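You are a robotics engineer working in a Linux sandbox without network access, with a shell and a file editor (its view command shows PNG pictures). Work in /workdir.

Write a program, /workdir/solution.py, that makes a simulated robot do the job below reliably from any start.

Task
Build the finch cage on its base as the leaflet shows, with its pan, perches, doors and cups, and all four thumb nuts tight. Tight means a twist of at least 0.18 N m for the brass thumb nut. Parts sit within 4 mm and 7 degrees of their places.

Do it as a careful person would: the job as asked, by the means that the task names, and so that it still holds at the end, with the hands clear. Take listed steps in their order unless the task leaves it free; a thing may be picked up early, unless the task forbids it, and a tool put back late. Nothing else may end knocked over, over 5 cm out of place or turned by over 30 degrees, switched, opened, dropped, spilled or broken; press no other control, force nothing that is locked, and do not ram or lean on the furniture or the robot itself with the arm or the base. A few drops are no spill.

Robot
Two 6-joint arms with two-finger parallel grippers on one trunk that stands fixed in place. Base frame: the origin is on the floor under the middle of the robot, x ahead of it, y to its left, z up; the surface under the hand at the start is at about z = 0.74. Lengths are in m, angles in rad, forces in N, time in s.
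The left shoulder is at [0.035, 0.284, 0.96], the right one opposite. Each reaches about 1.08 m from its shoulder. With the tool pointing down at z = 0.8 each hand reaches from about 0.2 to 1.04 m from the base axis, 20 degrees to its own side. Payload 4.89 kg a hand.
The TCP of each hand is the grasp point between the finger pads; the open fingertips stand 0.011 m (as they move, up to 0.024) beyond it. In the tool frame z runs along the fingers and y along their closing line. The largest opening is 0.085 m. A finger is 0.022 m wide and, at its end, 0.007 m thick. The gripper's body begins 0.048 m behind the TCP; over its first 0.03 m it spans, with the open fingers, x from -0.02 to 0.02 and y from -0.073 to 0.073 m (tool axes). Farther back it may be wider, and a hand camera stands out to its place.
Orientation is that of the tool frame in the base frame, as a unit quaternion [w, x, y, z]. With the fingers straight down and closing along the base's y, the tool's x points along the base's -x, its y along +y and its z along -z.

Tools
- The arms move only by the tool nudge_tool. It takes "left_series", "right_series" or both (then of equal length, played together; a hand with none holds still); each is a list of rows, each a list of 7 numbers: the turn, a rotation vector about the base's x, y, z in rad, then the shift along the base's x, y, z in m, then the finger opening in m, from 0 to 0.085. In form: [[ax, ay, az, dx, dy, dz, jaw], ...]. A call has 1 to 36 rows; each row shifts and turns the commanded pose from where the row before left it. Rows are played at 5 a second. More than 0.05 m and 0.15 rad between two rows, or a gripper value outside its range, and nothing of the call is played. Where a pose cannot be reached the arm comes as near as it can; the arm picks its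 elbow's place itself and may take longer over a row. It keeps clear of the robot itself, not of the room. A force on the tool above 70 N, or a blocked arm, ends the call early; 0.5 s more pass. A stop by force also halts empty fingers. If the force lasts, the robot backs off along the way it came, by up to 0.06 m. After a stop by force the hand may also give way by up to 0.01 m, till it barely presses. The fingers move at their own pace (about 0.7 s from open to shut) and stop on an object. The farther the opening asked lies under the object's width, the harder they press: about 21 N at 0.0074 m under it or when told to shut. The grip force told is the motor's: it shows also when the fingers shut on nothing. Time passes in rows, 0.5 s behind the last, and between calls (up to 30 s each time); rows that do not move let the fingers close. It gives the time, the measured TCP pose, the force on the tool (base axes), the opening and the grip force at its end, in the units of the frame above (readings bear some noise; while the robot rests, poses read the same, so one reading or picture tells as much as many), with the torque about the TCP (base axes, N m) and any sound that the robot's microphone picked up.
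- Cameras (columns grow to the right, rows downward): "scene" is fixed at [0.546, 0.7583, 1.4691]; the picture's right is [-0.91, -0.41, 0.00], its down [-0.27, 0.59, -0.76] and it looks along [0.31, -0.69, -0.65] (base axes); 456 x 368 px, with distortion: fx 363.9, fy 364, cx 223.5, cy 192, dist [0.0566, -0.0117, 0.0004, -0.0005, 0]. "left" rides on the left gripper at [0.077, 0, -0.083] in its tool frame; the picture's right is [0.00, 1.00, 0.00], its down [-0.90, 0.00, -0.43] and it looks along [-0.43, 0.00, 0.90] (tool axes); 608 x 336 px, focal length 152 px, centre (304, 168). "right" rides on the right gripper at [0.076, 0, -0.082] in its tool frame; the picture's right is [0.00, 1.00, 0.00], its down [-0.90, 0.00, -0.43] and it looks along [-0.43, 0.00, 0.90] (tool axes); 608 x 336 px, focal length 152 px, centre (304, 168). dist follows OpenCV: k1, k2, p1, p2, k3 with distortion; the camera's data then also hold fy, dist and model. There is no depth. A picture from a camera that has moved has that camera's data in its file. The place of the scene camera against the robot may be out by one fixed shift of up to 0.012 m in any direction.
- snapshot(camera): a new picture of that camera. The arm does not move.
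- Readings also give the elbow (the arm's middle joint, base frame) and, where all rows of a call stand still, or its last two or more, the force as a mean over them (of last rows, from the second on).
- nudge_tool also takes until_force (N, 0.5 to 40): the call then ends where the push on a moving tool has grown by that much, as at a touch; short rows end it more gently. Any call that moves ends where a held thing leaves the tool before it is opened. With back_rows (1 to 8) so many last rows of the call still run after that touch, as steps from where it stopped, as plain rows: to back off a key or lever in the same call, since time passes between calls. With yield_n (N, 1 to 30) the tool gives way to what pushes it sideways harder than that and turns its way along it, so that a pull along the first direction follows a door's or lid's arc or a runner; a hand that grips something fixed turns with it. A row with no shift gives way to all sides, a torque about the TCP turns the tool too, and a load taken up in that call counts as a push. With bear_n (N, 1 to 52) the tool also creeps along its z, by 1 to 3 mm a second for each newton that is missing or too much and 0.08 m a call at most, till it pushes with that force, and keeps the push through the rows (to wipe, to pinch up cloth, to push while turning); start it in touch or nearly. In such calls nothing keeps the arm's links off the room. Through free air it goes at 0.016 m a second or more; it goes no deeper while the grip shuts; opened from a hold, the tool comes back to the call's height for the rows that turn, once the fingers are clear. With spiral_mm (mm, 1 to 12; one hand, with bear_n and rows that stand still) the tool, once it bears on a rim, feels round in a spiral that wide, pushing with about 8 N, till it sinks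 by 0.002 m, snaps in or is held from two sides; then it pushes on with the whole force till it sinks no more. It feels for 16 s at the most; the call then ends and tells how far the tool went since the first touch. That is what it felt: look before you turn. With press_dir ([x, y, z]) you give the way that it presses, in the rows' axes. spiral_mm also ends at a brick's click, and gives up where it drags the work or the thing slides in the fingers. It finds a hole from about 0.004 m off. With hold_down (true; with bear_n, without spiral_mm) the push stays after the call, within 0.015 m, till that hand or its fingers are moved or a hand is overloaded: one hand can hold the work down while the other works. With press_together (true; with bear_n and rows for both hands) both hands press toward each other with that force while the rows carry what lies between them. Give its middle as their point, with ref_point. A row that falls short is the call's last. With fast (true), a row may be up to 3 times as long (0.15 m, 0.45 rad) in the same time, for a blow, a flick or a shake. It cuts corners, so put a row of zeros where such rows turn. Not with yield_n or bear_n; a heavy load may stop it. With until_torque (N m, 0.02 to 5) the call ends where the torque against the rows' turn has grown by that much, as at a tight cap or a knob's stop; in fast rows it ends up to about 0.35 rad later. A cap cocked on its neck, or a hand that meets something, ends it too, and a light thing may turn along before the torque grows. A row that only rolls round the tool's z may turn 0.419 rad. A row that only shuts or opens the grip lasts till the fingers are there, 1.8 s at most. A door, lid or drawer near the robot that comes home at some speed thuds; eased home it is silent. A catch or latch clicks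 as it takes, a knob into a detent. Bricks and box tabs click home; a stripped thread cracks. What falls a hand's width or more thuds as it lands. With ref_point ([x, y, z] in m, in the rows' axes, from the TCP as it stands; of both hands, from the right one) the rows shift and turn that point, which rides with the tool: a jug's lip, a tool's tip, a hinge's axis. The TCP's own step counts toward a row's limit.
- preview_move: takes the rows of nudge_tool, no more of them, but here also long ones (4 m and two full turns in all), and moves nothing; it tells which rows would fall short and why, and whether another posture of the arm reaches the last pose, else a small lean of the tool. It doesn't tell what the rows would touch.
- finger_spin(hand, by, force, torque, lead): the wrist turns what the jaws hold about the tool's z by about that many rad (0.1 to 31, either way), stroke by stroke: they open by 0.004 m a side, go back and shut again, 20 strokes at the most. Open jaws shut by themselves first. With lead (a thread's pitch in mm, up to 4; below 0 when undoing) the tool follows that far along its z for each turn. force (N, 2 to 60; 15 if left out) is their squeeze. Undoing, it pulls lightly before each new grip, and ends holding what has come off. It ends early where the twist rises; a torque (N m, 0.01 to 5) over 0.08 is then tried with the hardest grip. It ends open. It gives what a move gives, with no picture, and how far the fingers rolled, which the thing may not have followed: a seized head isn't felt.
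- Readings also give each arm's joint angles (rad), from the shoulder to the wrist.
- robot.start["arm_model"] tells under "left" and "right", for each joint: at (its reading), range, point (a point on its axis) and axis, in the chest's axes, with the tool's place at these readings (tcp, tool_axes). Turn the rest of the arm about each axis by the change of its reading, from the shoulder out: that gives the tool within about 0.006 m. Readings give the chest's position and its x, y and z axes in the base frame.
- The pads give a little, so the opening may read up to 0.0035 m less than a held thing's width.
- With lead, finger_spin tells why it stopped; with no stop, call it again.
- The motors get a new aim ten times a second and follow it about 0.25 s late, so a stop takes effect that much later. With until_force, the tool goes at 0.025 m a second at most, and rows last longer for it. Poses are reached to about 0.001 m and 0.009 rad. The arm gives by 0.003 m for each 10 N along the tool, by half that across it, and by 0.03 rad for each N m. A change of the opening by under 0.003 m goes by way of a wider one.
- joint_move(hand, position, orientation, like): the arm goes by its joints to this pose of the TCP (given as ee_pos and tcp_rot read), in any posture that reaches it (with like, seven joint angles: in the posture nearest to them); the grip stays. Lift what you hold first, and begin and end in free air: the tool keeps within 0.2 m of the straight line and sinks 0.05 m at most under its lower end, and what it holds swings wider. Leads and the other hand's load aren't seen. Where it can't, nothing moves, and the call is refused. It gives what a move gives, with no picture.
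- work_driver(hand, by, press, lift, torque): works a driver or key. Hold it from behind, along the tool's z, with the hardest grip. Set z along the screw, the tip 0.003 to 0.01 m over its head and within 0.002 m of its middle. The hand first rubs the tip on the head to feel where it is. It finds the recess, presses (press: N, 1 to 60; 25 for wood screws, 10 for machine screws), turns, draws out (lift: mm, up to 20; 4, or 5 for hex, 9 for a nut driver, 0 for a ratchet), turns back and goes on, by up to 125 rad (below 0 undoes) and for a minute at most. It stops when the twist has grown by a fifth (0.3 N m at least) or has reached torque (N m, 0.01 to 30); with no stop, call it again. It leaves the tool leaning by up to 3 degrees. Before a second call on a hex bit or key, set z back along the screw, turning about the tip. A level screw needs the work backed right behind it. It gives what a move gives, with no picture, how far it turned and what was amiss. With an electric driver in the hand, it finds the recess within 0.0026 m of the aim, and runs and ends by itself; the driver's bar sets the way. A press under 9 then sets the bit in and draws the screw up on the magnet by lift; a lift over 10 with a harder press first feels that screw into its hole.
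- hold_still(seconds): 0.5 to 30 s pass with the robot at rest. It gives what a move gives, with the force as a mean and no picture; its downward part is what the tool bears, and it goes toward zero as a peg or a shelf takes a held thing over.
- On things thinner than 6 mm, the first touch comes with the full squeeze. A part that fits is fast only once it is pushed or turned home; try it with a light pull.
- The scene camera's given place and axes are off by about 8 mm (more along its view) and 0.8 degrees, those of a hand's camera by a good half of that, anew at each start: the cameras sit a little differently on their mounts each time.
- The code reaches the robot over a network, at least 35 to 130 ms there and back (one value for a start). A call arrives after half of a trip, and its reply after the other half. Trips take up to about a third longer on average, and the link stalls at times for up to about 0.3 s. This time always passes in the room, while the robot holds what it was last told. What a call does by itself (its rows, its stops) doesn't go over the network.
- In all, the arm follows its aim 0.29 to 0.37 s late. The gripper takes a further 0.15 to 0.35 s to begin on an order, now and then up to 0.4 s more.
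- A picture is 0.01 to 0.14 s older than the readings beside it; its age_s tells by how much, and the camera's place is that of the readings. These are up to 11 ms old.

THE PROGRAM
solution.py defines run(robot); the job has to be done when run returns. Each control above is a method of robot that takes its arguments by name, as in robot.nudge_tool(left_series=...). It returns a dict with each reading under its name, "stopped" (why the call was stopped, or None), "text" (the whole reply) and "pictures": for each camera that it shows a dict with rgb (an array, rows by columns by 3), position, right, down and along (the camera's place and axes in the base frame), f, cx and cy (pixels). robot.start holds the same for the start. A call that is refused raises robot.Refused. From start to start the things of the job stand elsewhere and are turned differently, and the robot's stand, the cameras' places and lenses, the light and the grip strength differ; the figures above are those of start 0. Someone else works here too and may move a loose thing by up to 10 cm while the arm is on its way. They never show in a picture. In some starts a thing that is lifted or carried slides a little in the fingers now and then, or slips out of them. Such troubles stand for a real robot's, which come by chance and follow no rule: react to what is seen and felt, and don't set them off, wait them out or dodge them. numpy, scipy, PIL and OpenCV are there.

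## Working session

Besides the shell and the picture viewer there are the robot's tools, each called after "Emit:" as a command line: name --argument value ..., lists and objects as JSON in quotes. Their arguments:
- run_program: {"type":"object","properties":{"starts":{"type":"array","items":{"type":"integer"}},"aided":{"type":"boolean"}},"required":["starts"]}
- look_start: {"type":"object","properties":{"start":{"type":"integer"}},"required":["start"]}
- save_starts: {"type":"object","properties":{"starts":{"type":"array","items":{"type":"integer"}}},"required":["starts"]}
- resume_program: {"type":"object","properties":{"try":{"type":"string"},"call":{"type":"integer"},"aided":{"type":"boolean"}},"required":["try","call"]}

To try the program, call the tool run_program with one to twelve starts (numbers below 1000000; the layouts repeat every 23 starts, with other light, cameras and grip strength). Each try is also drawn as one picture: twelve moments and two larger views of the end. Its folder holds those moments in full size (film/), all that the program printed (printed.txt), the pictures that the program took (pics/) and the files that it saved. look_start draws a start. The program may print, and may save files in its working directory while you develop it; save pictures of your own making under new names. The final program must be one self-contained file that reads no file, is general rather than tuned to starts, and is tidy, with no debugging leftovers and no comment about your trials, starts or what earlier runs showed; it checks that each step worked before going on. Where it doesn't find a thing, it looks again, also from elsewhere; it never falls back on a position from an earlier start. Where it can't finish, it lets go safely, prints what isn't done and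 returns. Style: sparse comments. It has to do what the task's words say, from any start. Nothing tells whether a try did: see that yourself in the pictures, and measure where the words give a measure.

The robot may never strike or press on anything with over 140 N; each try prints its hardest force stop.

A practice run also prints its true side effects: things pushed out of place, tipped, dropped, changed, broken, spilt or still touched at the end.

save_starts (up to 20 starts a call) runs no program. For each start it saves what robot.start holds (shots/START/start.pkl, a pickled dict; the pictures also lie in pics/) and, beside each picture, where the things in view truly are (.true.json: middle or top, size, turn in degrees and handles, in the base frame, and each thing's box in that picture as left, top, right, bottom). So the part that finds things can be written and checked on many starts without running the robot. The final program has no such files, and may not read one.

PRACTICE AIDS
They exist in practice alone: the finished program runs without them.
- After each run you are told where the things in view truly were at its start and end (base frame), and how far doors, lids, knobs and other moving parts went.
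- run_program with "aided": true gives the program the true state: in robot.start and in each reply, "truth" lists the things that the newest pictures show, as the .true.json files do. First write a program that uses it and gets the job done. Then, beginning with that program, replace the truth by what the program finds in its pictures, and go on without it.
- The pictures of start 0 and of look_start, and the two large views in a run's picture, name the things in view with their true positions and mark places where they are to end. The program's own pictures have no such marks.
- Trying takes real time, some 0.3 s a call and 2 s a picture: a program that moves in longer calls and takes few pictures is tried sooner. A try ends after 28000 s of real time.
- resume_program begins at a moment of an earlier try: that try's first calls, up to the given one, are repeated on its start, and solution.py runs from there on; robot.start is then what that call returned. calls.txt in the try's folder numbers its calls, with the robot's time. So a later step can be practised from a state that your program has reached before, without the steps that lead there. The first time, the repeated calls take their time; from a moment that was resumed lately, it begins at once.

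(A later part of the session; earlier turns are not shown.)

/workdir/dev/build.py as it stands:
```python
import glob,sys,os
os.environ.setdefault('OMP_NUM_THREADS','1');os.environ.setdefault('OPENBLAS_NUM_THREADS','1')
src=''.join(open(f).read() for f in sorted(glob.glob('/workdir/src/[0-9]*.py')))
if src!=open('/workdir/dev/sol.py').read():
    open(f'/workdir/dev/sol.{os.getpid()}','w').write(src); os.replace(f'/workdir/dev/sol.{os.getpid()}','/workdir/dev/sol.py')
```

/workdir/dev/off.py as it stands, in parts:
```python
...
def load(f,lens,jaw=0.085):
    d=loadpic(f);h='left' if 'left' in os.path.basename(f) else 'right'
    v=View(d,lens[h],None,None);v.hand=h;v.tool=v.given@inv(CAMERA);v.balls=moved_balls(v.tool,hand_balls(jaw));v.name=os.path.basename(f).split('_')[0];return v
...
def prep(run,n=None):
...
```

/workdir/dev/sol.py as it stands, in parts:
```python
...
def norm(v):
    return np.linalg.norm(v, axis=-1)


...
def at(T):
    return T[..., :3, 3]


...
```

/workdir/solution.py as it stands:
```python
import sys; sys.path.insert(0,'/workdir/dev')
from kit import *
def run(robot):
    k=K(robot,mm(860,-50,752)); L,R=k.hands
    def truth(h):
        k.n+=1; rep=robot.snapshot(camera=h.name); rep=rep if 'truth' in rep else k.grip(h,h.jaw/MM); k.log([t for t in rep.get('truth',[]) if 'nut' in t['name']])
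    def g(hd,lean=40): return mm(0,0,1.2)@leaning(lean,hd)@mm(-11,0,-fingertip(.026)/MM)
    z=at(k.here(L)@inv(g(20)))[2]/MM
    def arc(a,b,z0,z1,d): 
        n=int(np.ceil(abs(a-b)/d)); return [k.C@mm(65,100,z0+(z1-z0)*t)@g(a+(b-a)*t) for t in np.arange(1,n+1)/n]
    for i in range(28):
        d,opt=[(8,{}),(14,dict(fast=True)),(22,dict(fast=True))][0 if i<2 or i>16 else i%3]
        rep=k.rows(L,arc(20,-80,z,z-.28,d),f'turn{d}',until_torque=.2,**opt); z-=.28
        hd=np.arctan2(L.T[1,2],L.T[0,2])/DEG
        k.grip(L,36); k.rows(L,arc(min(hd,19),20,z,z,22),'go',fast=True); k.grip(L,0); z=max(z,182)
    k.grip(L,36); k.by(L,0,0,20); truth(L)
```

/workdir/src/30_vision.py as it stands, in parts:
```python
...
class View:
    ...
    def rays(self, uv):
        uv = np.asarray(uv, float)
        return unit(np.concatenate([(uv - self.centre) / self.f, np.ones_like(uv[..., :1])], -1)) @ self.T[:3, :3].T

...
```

View /tmp/a.png

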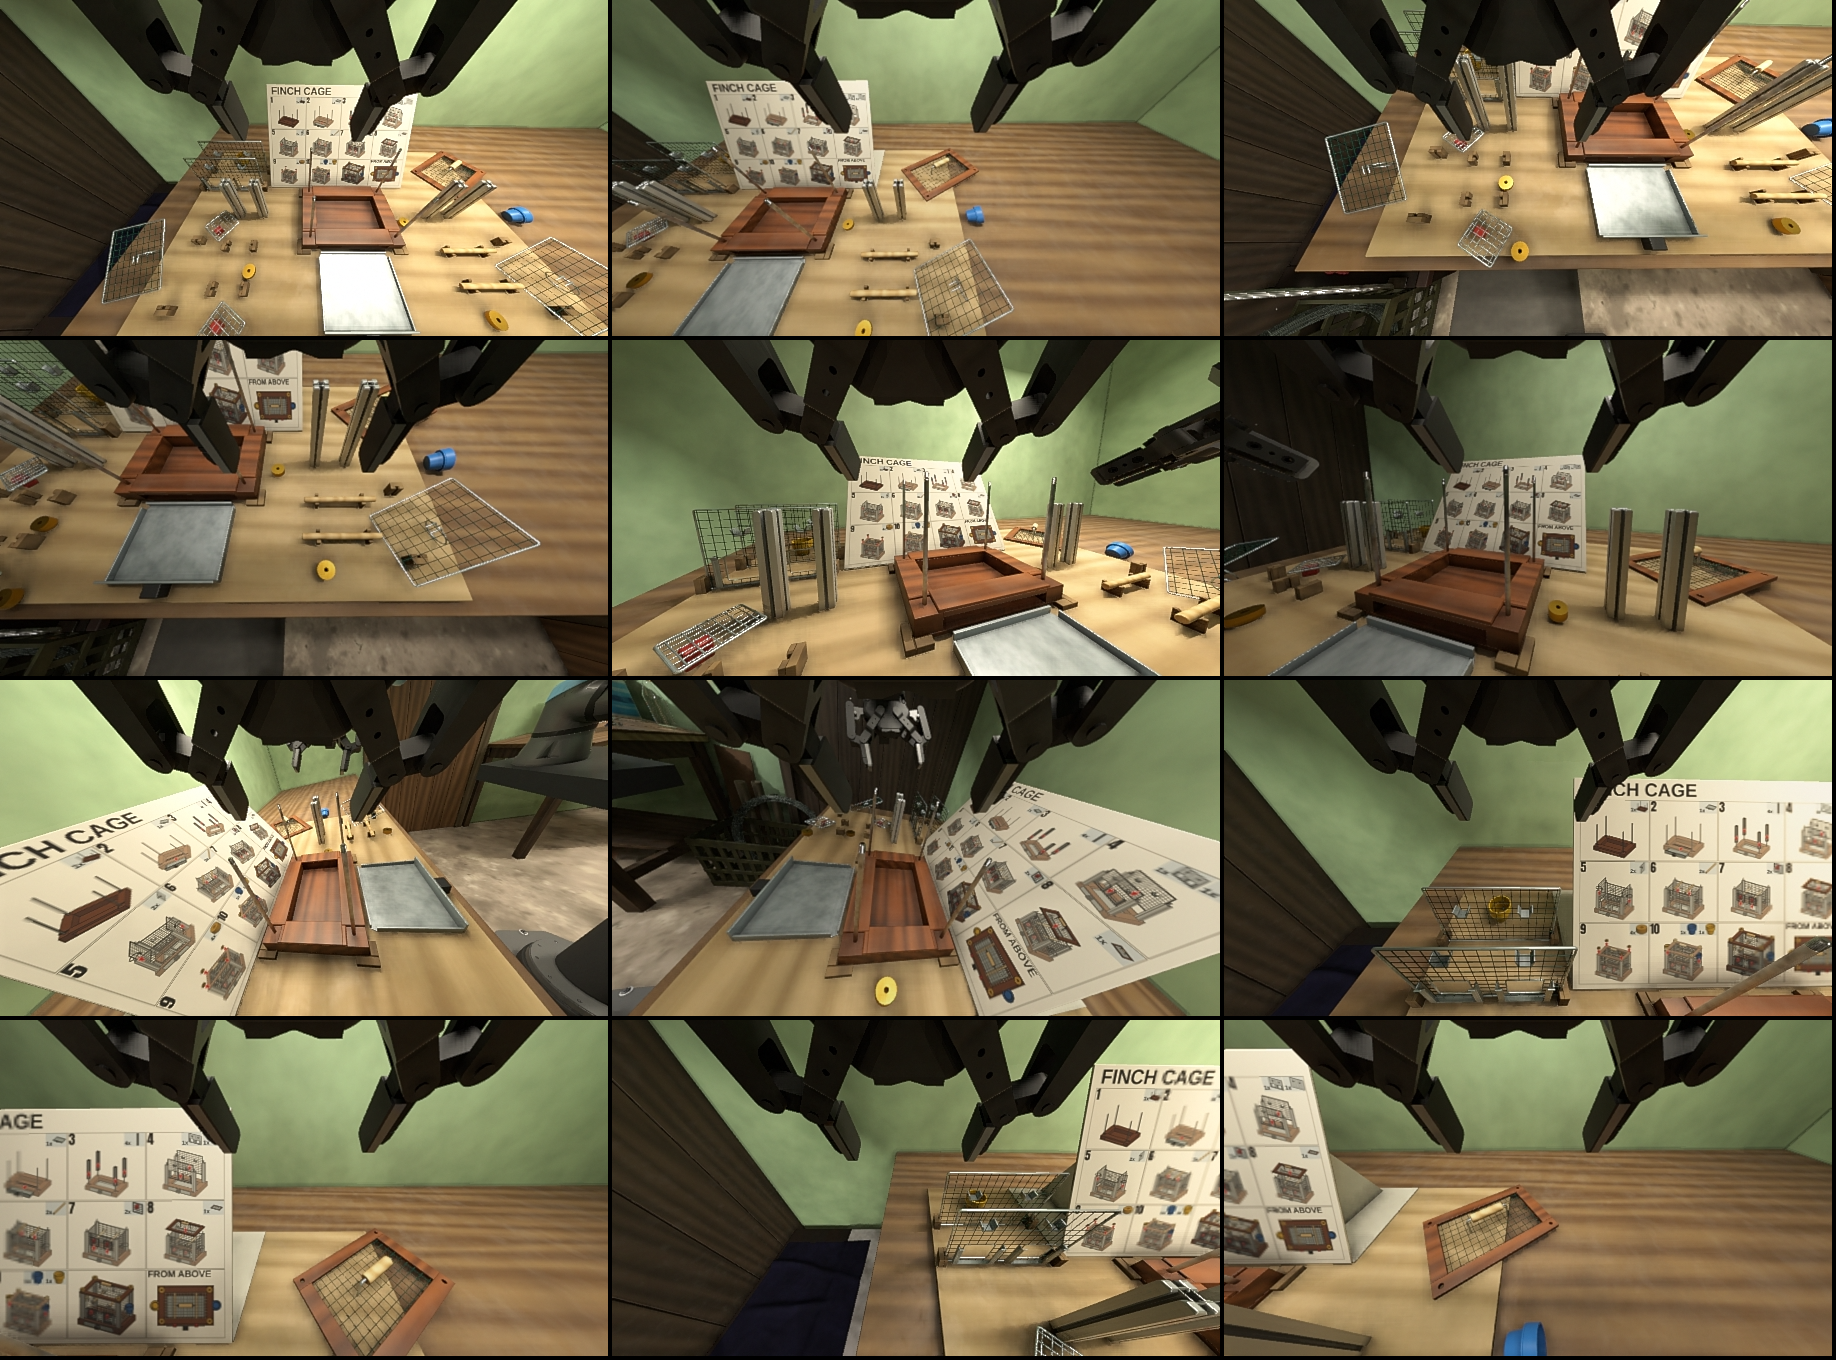

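```bash
cd /workdir; tail -n +3 runs/013_start2/solution.py; sed 's/  */ /g; s/\[ /[/g; s/ \]/]/g' runs/013_start2/log.txt | sed -n 1,22p | cut -c1-200; tail -n +3 runs/010_start2/solution.py | cut -c1-220; sed 's/  */ /g; s/\[ /[/g; s/ \]/]/g' runs/010_start2/log.txt | sed -n 1,20p | cut -c1-200
```

```text
def run(robot):
    k=K(robot,mm(860,-50,752)); L,R=k.hands
    def truth(h):
        k.n+=1; rep=robot.snapshot(camera=h.name); rep=rep if 'truth' in rep else k.grip(h,h.jaw/MM); k.log([t for t in rep.get('truth',[]) if 'nut' in t['name']])
    N=mm(-65,100,182)
    k.line(L,N@tip(0,0,3,0,0,-60,w=26),step=2); k.grip(L,0)
    for i in range(3):
        k.line(L,k.here(L)@rot(Z,20),swing=.04,until_torque=.25); k.grip(L,0)
    k.grip(L,40); k.by(L,0,0,40); k.line(L,mm(-150,200,250)@leaning(40,-45))
    def g(hd,lean=40): return mm(0,0,1.2)@leaning(lean,hd)@mm(-11,0,-fingertip(.026)/MM)
    P=mm(-89.2,149.7,0)
    k.line(L,mm(0,0,15)@P@g(-45),jaw=38); k.line(L,P@g(-45),step=3,until_force=4); k.grip(L,0); k.by(L,-15,15,30); k.by(L,0,0,190)
    k.line(L,mm(65,100,210)@g(20)); k.pic(L)
    for dx,dy in ((0,4),(0,3),(0,2),(0,1),(0,-2),(2,0),(-2,0),(0,0)):
        k.line(L,mm(65+dx,100+dy,193)@g(20),'up',step=4,yield_n=30); k.line(L,mm(65+dx,100+dy,183)@g(20),f'{dx},{dy}',step=1,until_force=3,yield_n=30)
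    k.pic(L); z=at(k.here(L)@inv(g(20)))[2]/MM
    def arc(a,b,z0,z1,d): 
        n=int(np.ceil(abs(a-b)/d)); return [mm(65,100,z0+(z1-z0)*t)@g(a+(b-a)*t) for t in np.arange(1,n+1)/n]
    for i in range(26):
        d,opt=[(8,{}),(14,dict(fast=True)),(22,dict(fast=True))][0 if i<2 or i>16 else i%3]
        rep=k.rows(L,arc(20,-85,z,z-.29,d),f'turn{d}',until_torque=.2,**opt); z-=.29
        hd=np.arctan2(L.T[1,2],L.T[0,2])/DEG
        if rep['stopped']: k.grip(L,0)
        k.grip(L,36); k.rows(L,arc(hd,20,z,z,22),'go',fast=True); k.grip(L,0); z=max(z,182)
    k.grip(L,36); k.by(L,0,0,20); truth(L)
1 416.6s l line [-65.3 99.6 208.1] e [-0.3 -0.4 -0.9] [-4.7 -4.2 -2.8] F [0.4 -0.4 0.3] M [2. -2. 3.] w=38.2/0.0
2 418.2s l jaw [-65.2 99.6 208.4] e [0.1 0. 0.3] [0. -0. -1.7] F [2. 0.4 -0.4] M [10. -7. 0.] w=25.4/23.8
3 419.7s l line [-65.2 99.7 208.3] e [0. 0.1 -0.1] [-1.3 1.5 267.4] F [0.2 0. 0.2] M [2. 0. -8.] w=25.4/23.8 stopped in row 3 (left hand): the torque grew by the amount asked; the commanded pose is no
4 420.6s l jaw [-65.2 99.7 208.3] e [0. 0. 0.] [-0. 0. 4.4] F [0.5 -0.1 0.] M [-3. -8. -7.] w=25.4/24.2
5 421.7s l line [-65.2 99.7 208.3] e [0. -0. 0.] [-1.4 1.7 334.6] F [0.1 -0.2 0.] M [3. -1. -5.] w=25.4/23.4 stopped in row 3 (left hand): the torque grew by the amount asked; the commanded pose is no
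6 422.6s l jaw [-65.2 99.7 208.3] e [0. 0. 0.] [-0. 0. 2.8] F [-0.5 -0.7 1.3] M [5. 4. 3.] w=25.4/24.5
7 423.6s l line [-65.2 99.8 208.3] e [0. 0.1 0.] [-1.3 1.7 331.9] F [0.6 -0.3 0.4] M [2. 1. -6.] w=25.4/24.1 stopped in row 3 (left hand): the torque grew by the amount asked; the commanded pose is no
8 424.6s l jaw [-65.2 99.8 208.3] e [0. 0. 0.] [1.1 1.7 4.4] F [0.5 -0.3 0.2] M [3. 2. -5.] w=25.4/24.4
9 425.9s l jaw [-65.2 99.8 208.3] e [0. 0. 0.] [0. 0. 0.] F [0.4 0.9 0.3] M [2. 1. 1.] w=40.3/0.1
10 427.0s l by [-65.1 99.8 248.3] e [0.1 0. 0.] [0. 0. 0.] F [0. 0.5 0.2] M [1. 0. 3.] w=40.3/0.1
11 429.2s l line [-149.2 199.7 249.9] e [0.8 -0.3 -0.1] [1.4 -4.8 2.7] F [-0.2 -1. -0.5] M [-1. 0. -2.] w=40.3/0.1
12 431.5s l line [-94.9 154.4 41.8] e [-0.8 -0.2 0.2] [-4.7 1.8 1.3] F [0.1 0.4 1.] M [-2. 0. 3.] w=38.1/0.0
13 433.4s l line [-93.7 154.9 26.6] e [0.4 0.3 -0.] [2.7 1.5 0.2] F [0.1 1. 0.2] M [-2. -4. 0.] w=38.1/0.0
14 434.8s l jaw [-93.8 154.9 26.6] e [-0.1 0. 0.] [0. 0. 0.] F [-0.8 0. 0.] M [-2. 1. 3.] w=25.6/23.2
15 435.9s l by [-109.5 169.6 57.] e [-0.7 -0.3 0.4] [0. 0. 0.] F [0.9 1. -0.5] M [0. 2. -1.] w=25.6/24.2
16 438.0s l by [-108.9 171. 245.4] e [0.6 1.4 -1.6] [2.5 1. 0.4] F [-0.2 0.1 -0.1] M [-1. -1. -1.] w=25.6/23.6
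17 440.8s l line [58.2 96.5 237.9] e [-0.2 -1.1 1.3] [-3.6 -0.6 -4.] F [0.7 0.5 -0.7] M [-3. 4. 0.] w=25.6/23.8
19 442.6s l up [58. 101.9 219.5] e [-0.4 0.3 -0.1] [-2.5 -1.1 5.1] F [0.6 -1. -0.9] M [-1. 0. -1.] w=25.6/24.2
20 444.1s l 0,4 [58.2 102.1 217.8] e [-0.2 0.5 8.2] [-2.5 -1.1 5.1] F [-0.4 -0.4 0.4] M [0. -3. -4.] w=25.6/23.9 stopped in row 5 (left hand): F's line, as far along as th
21 445.0s l up [57.9 100.7 219.5] e [-0.5 0.1 -0.1] [-2.5 -1.1 5.1] F [0.2 0.3 0.5] M [1. 2. -1.] w=25.6/24.1
22 446.6s l 0,3 [58.7 101. 217.6] e [0.3 0.4 8.] [-3.6 -0.6 -4.] F [0.6 0.2 0.6] M [3. 0. 2.] w=25.6/24.1 stopped in row 5 (left hand): F's line, as far along as th
23 447.6s l up [58.5 99.7 219.6] e [0.1 0.1 -0.] [-3.6 -0.6 -4.] F [-0.2 0. -0.2] M [0. 1. 0.] w=25.6/23.3
def run(robot):
    k=K(robot,mm(860,-50,752)); L,R=k.hands
    k.look(L,(-270,200,130),(-150,0,10))
    G=tip(-231.5,0,2.5,0)
    k.go(R,mm(0,0,50)@G,jaw=40); k.line(R,G,step=12,yield_n=10); k.grip(R,0); k.pic()
    k.by(R,0,0,8.5,yield_n=10); k.pic()
    k.by(R,134,0,0,step=10,yield_n=3,until_force=8); k.pic()
    k.by(R,0,0,-5,yield_n=10,until_force=3); k.grip(R,35); k.by(R,-30,0,100); k.pic()
    k.go(R,mm(-200,-250,280)@leaning(30)); k.go(L,mm(-200,250,280)@leaning(30))
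    for h,y,x,opt in ((R,225,65,dict(yield_n=2,until_force=5)),(L,225,65,dict(until_force=5)),(R,287,-65,dict(yield_n=30,until_force=5)),(L,287,-65,dict(yield_n=2,until_force=5))):
        s=h.side; g=mm(0,0,95)@leaning(45)@mm(0,0,-8)
        k.go(h,mm(-45,s*y,50)@g,jaw=40); k.line(h,mm(5,s*y,0)@g,step=12,yield_n=10); k.grip(h,0)
        k.by(h,0,0,200); k.look(h.other,(x-100,-s*80,280),(x,s*100,200))
        k.go(h,mm(x,s*100,205)@g); k.line(h,mm(x,s*100,193)@g,step=10,yield_n=10); k.pic()
        rep=k.by(h,0,0,-20,step=5,**opt)
        if rep['stopped']:
            k.pic(); k.rows(h,[h.T]*2,'spiral',bear_n=4,spiral_mm=4,press_dir=[0,0,-1]); k.pic()
        z=at(k.here(h)@inv(g))[2]/MM
        k.by(h,0,0,36-z,step=15,yield_n=3); k.by(h,0,0,-12,step=3,yield_n=3,until_force=4); k.grip(h,40); k.by(h,-50,0,50); k.pic(h)
        k.go(h,mm(-200,s*250,280)@leaning(30)); k.go(h.other,mm(-200,-s*250,280)@leaning(30))
1 2.9s l look [-212. 103.8 141.7] e [0. 0.4 0.6] [-2.7 1.5 1.9] F [-0.9 0.3 0.3] M [-1. -3. -2.] w=85.0/0.0 
2 5.6s r go [-232. 0. 76.8] e [-0.5 -0. -0.] [-2. -0. 0.] F [-0.1 0.1 -0.5] M [-1. -2. 0.] w=40.1/0.0 
3 7.4s r line [-231.4 0.2 27.2] e [0.1 0.2 0.4] [0. 0. 0.] F [-0.9 0. -0.2] M [3. -2. -1.] w=40.1/0.1 
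4 8.7s r jaw [-231.4 0.1 27.] e [0. -0.1 -0.2] [0. 0. 0.] F [-0.8 -0.9 -0.9] M [3. 0. -3.] w=24.0/24.2 
7 9.9s r by [-231.6 0. 35.] e [-0.2 -0.1 -0.5] [0. 2. 0.] F [0.7 0. -0.3] M [2. 5. -2.] w=24.0/23.8 
10 16.1s r by [-97.1 -0.2 35.6] e [0.5 -0.2 0.6] [0. 0. 0.] F [-1.1 -0.1 -1.1] M [1. 11. 6.] w=24.0/23.5 
13 17.4s r by [-97.4 -0.4 33.1] e [-0.3 -0.2 2.5] [0. 0. 0.] F [-0.4 0.3 1.2] M [2. 6. 2.] w=24.0/23.8 stopped in row 1 (right hand): the force on the tool changed by as much as was asked; the command
14 18.8s r jaw [-97.4 -0.4 33.1] e [0. 0. 0.] [0. 0. 0.] F [-0.1 0. 0.5] M [2. -4. 0.] w=35.2/0.1 
15 20.3s r by [-127.3 -0.4 132.3] e [0.1 0. -0.8] [0. -2. 0.] F [0.5 0.4 0.4] M [1. -3. -1.] w=35.2/0.1 
18 22.8s r go [-199.2 -250.7 281.1] e [0.8 -0.7 1.1] [-0. 1.6 -0.] F [-0.3 0.2 -0.2] M [2. 0. 2.] w=35.2/0.1 
19 25.4s l go [-199.5 250.8 280.] e [0.5 0.8 0.] [-0.5 -2.2 1.9] F [-0.2 -0.1 -0.4] M [3. 2. 1.] w=85.0/0.0 
20 27.3s r go [-50.3 -224.9 149.8] e [0.4 0.1 -0.9] [3.4 -0.5 -2.9] F [0.5 -0.1 0.2] M [0. -4. 0.] w=40.2/0.0 
21 29.2s r line [-1. -224.9 100.4] e [-0.3 0.1 -0.3] [-4.9 1.4 6.6] F [0.1 -0.6 0.1] M [0. -3. 2.] w=40.2/0.1 
22 30.8s r jaw [-1.1 -224.9 100.4] e [-0.1 0. 0.] [0. 0. 0.] F [0.1 -0.1 0.5] M [5. 1. 0.] w=20.1/23.8 
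23 32.9s r by [-0.7 -225.2 299.4] e [0.4 -0.3 -1.] [0. 0. 0.] F [-0.3 0.8 0.] M [0. -1. 0.] w=20.1/24.1 
24 35.6s l look [18.1 -17.7 302.5] e [-0.8 -0.8 -0.3] [3. 0.1 -1.4] F [-0.1 -0.1 -0.4] M [-1. 0. 1.] w=85.0/0.0 
25 37.5s r go [59.2 -99.4 305.] e [-0.1 0.6 -0.7] [3.4 -2.3 -2.9] F [-0.2 0.7 -1.4] M [3. 1. 2.] w=20.1/23.7 
26 38.7s r line [59.2 -99.5 294.1] e [-0.1 0.5 0.4] [3.4 -2.3 -2.9] F [-0.7 -1. -1.3] M [-2. -1. 3.] w=20.1/23.7 
29 40.4s r by [59.3 -99.8 274.2] e [0.1 -0.3 0.1] [0. 0. 0.] F [-0.2 0.1 -0.5] M [2. 2. 0.] w=20.1/24.5 
30 43.2s r by [61.7 -99.8 174.3] e [2.4 0. 37.7] [5.7 129.7 2.5] F [-11.2 -1.8 39.] M [-19. 448. 3.] w=20.1/24.1 
```

```bash
cd /workdir/dev; python3 -c "
from off import *
V,C=prep('007_start1')
sift=cv2.SIFT_create(contrastThreshold=0.01)
F=[sift.detectAndCompute(cv2.resize(cv2.cvtColor((255*(v.rgb/255.)**.5).astype(np.uint8),cv2.COLOR_RGB2GRAY),None,fx=2,fy=2),None) for v in V]
P=[]
for i,j in itertools.combinations(range(len(V)),2):
    if norm(at(V[i].T)-at(V[j].T))<.08: continue
    for m,n in cv2.BFMatcher().knnMatch(F[i][1],F[j][1],k=2):
        if m.distance<.7*n.distance:
            a=V[i].rays(np.array(F[i][0][m.queryIdx].pt)/2-.25); b=V[j].rays(np.array(F[j][0][m.trainIdx].pt)/2-.25)
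            t,res,*_=np.linalg.lstsq(np.c_[a,-b],at(V[j].T)-at(V[i].T),rcond=None)
            if len(res) and res[0]**.5<.002 and t.min()>.15 and a@b<.99: P.append(at(V[i].T)+t[0]*a-at(C))
P=np.array(P)*1e3; print(len(P))
Q=P[(P[:,1]>600)&(P[:,2]>-300)&(abs(P[:,0])<1500)]; print(Q[np.argsort(Q[:,1])][:40].round().astype(int).tolist())
Q=P[(P[:,1]<-600)&(P[:,2]>10)&(abs(P[:,0])<1500)]; print(Q[np.argsort(-Q[:,1])][:10].round().astype(int).tolist())
Q=P[(P[:,0]<-280)&(P[:,2]>-300)]; print(Q[:10].round().astype(int).tolist())
s=pickle.load(open('/workdir/shots/0/start.pkl','rb')); print([(j['range']) for j in s['arm_model']['left']['joints']] if 'joints' in s['arm_model']['left'] else s['arm_model']['left'])
"
```

```text
4010
[[437, 615, 358], [67, 1044, -120], [357, 1101, -296], [258, 1130, -53], [23, 1132, -286], [233, 1133, -119], [109, 1133, -294], [261, 1136, -92], [-38, 1136, -293], [109, 1136, -297], [109, 1136, -297], [165, 1138, -153], [245, 1138, -79], [262, 1138, -94], [-94, 1139, -269], [-133, 1139, -223], [-109, 1140, -292], [-113, 1140, -271], [-116, 1141, -189], [357, 1141, -174], [16, 1141, -154], [267, 1141, -156], [263, 1141, -95], [263, 1142, -94], [158, 1142, -49], [158, 1142, -49], [191, 1142, -134], [249, 1142, -99], [226, 1143, -22], [113, 1143, -96], [190, 1143, -106], [273, 1143, 47], [298, 1143, -8], [298, 1143, -8], [-143, 1143, -258], [266, 1145, -98], [141, 1146, -156], [203, 1147, -246], [483, 1147, -56], [-112, 1148, -276]]
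[[250, -750, 54]]
[]
{'at': [0.18326, 0.16528, 0.0, 1.54968, 1.71496, 1.5708, 0.18326], 'range': [[-2.96706, 2.96706], [-1.65806, 1.95477], [0.0, 0.0], [0.03491, 2.86234], [-1.15192, 4.76475], [-2.96706, 2.96706], [-3.05433, 3.05433]], 'point': [[0.06, 0.42, 0.0], [0.0349, 0.2843, 0.0], [0.0349, 0.2843, 0.0], [0.1275, 0.4004, 0.4192], [0.5089, 0.3297, 0.3629], [0.4858, 0.2048, 0.3629], [0.5841, 0.1866, 0.263]], 'axis': [[0.0, 0.0, -1.0], [0.1822, 0.9833, 0.0], [0.0, 0.0, 0.0], [0.1822, 0.9833, 0.0], [-0.1822, -0.9833, 0.0], [0.9833, -0.1822, 0.0001], [-0.0001, 0.0001, 1.0]], 'slides': [False, False, False, False, False, False, False], 'tcp': [0.5841, 0.1866, 0.1209], 'tool_axes': [[-1.0, 0.0, -0.0001], [0.0, 1.0, -0.0001], [0.0001, -0.0001, -1.0]]}
```

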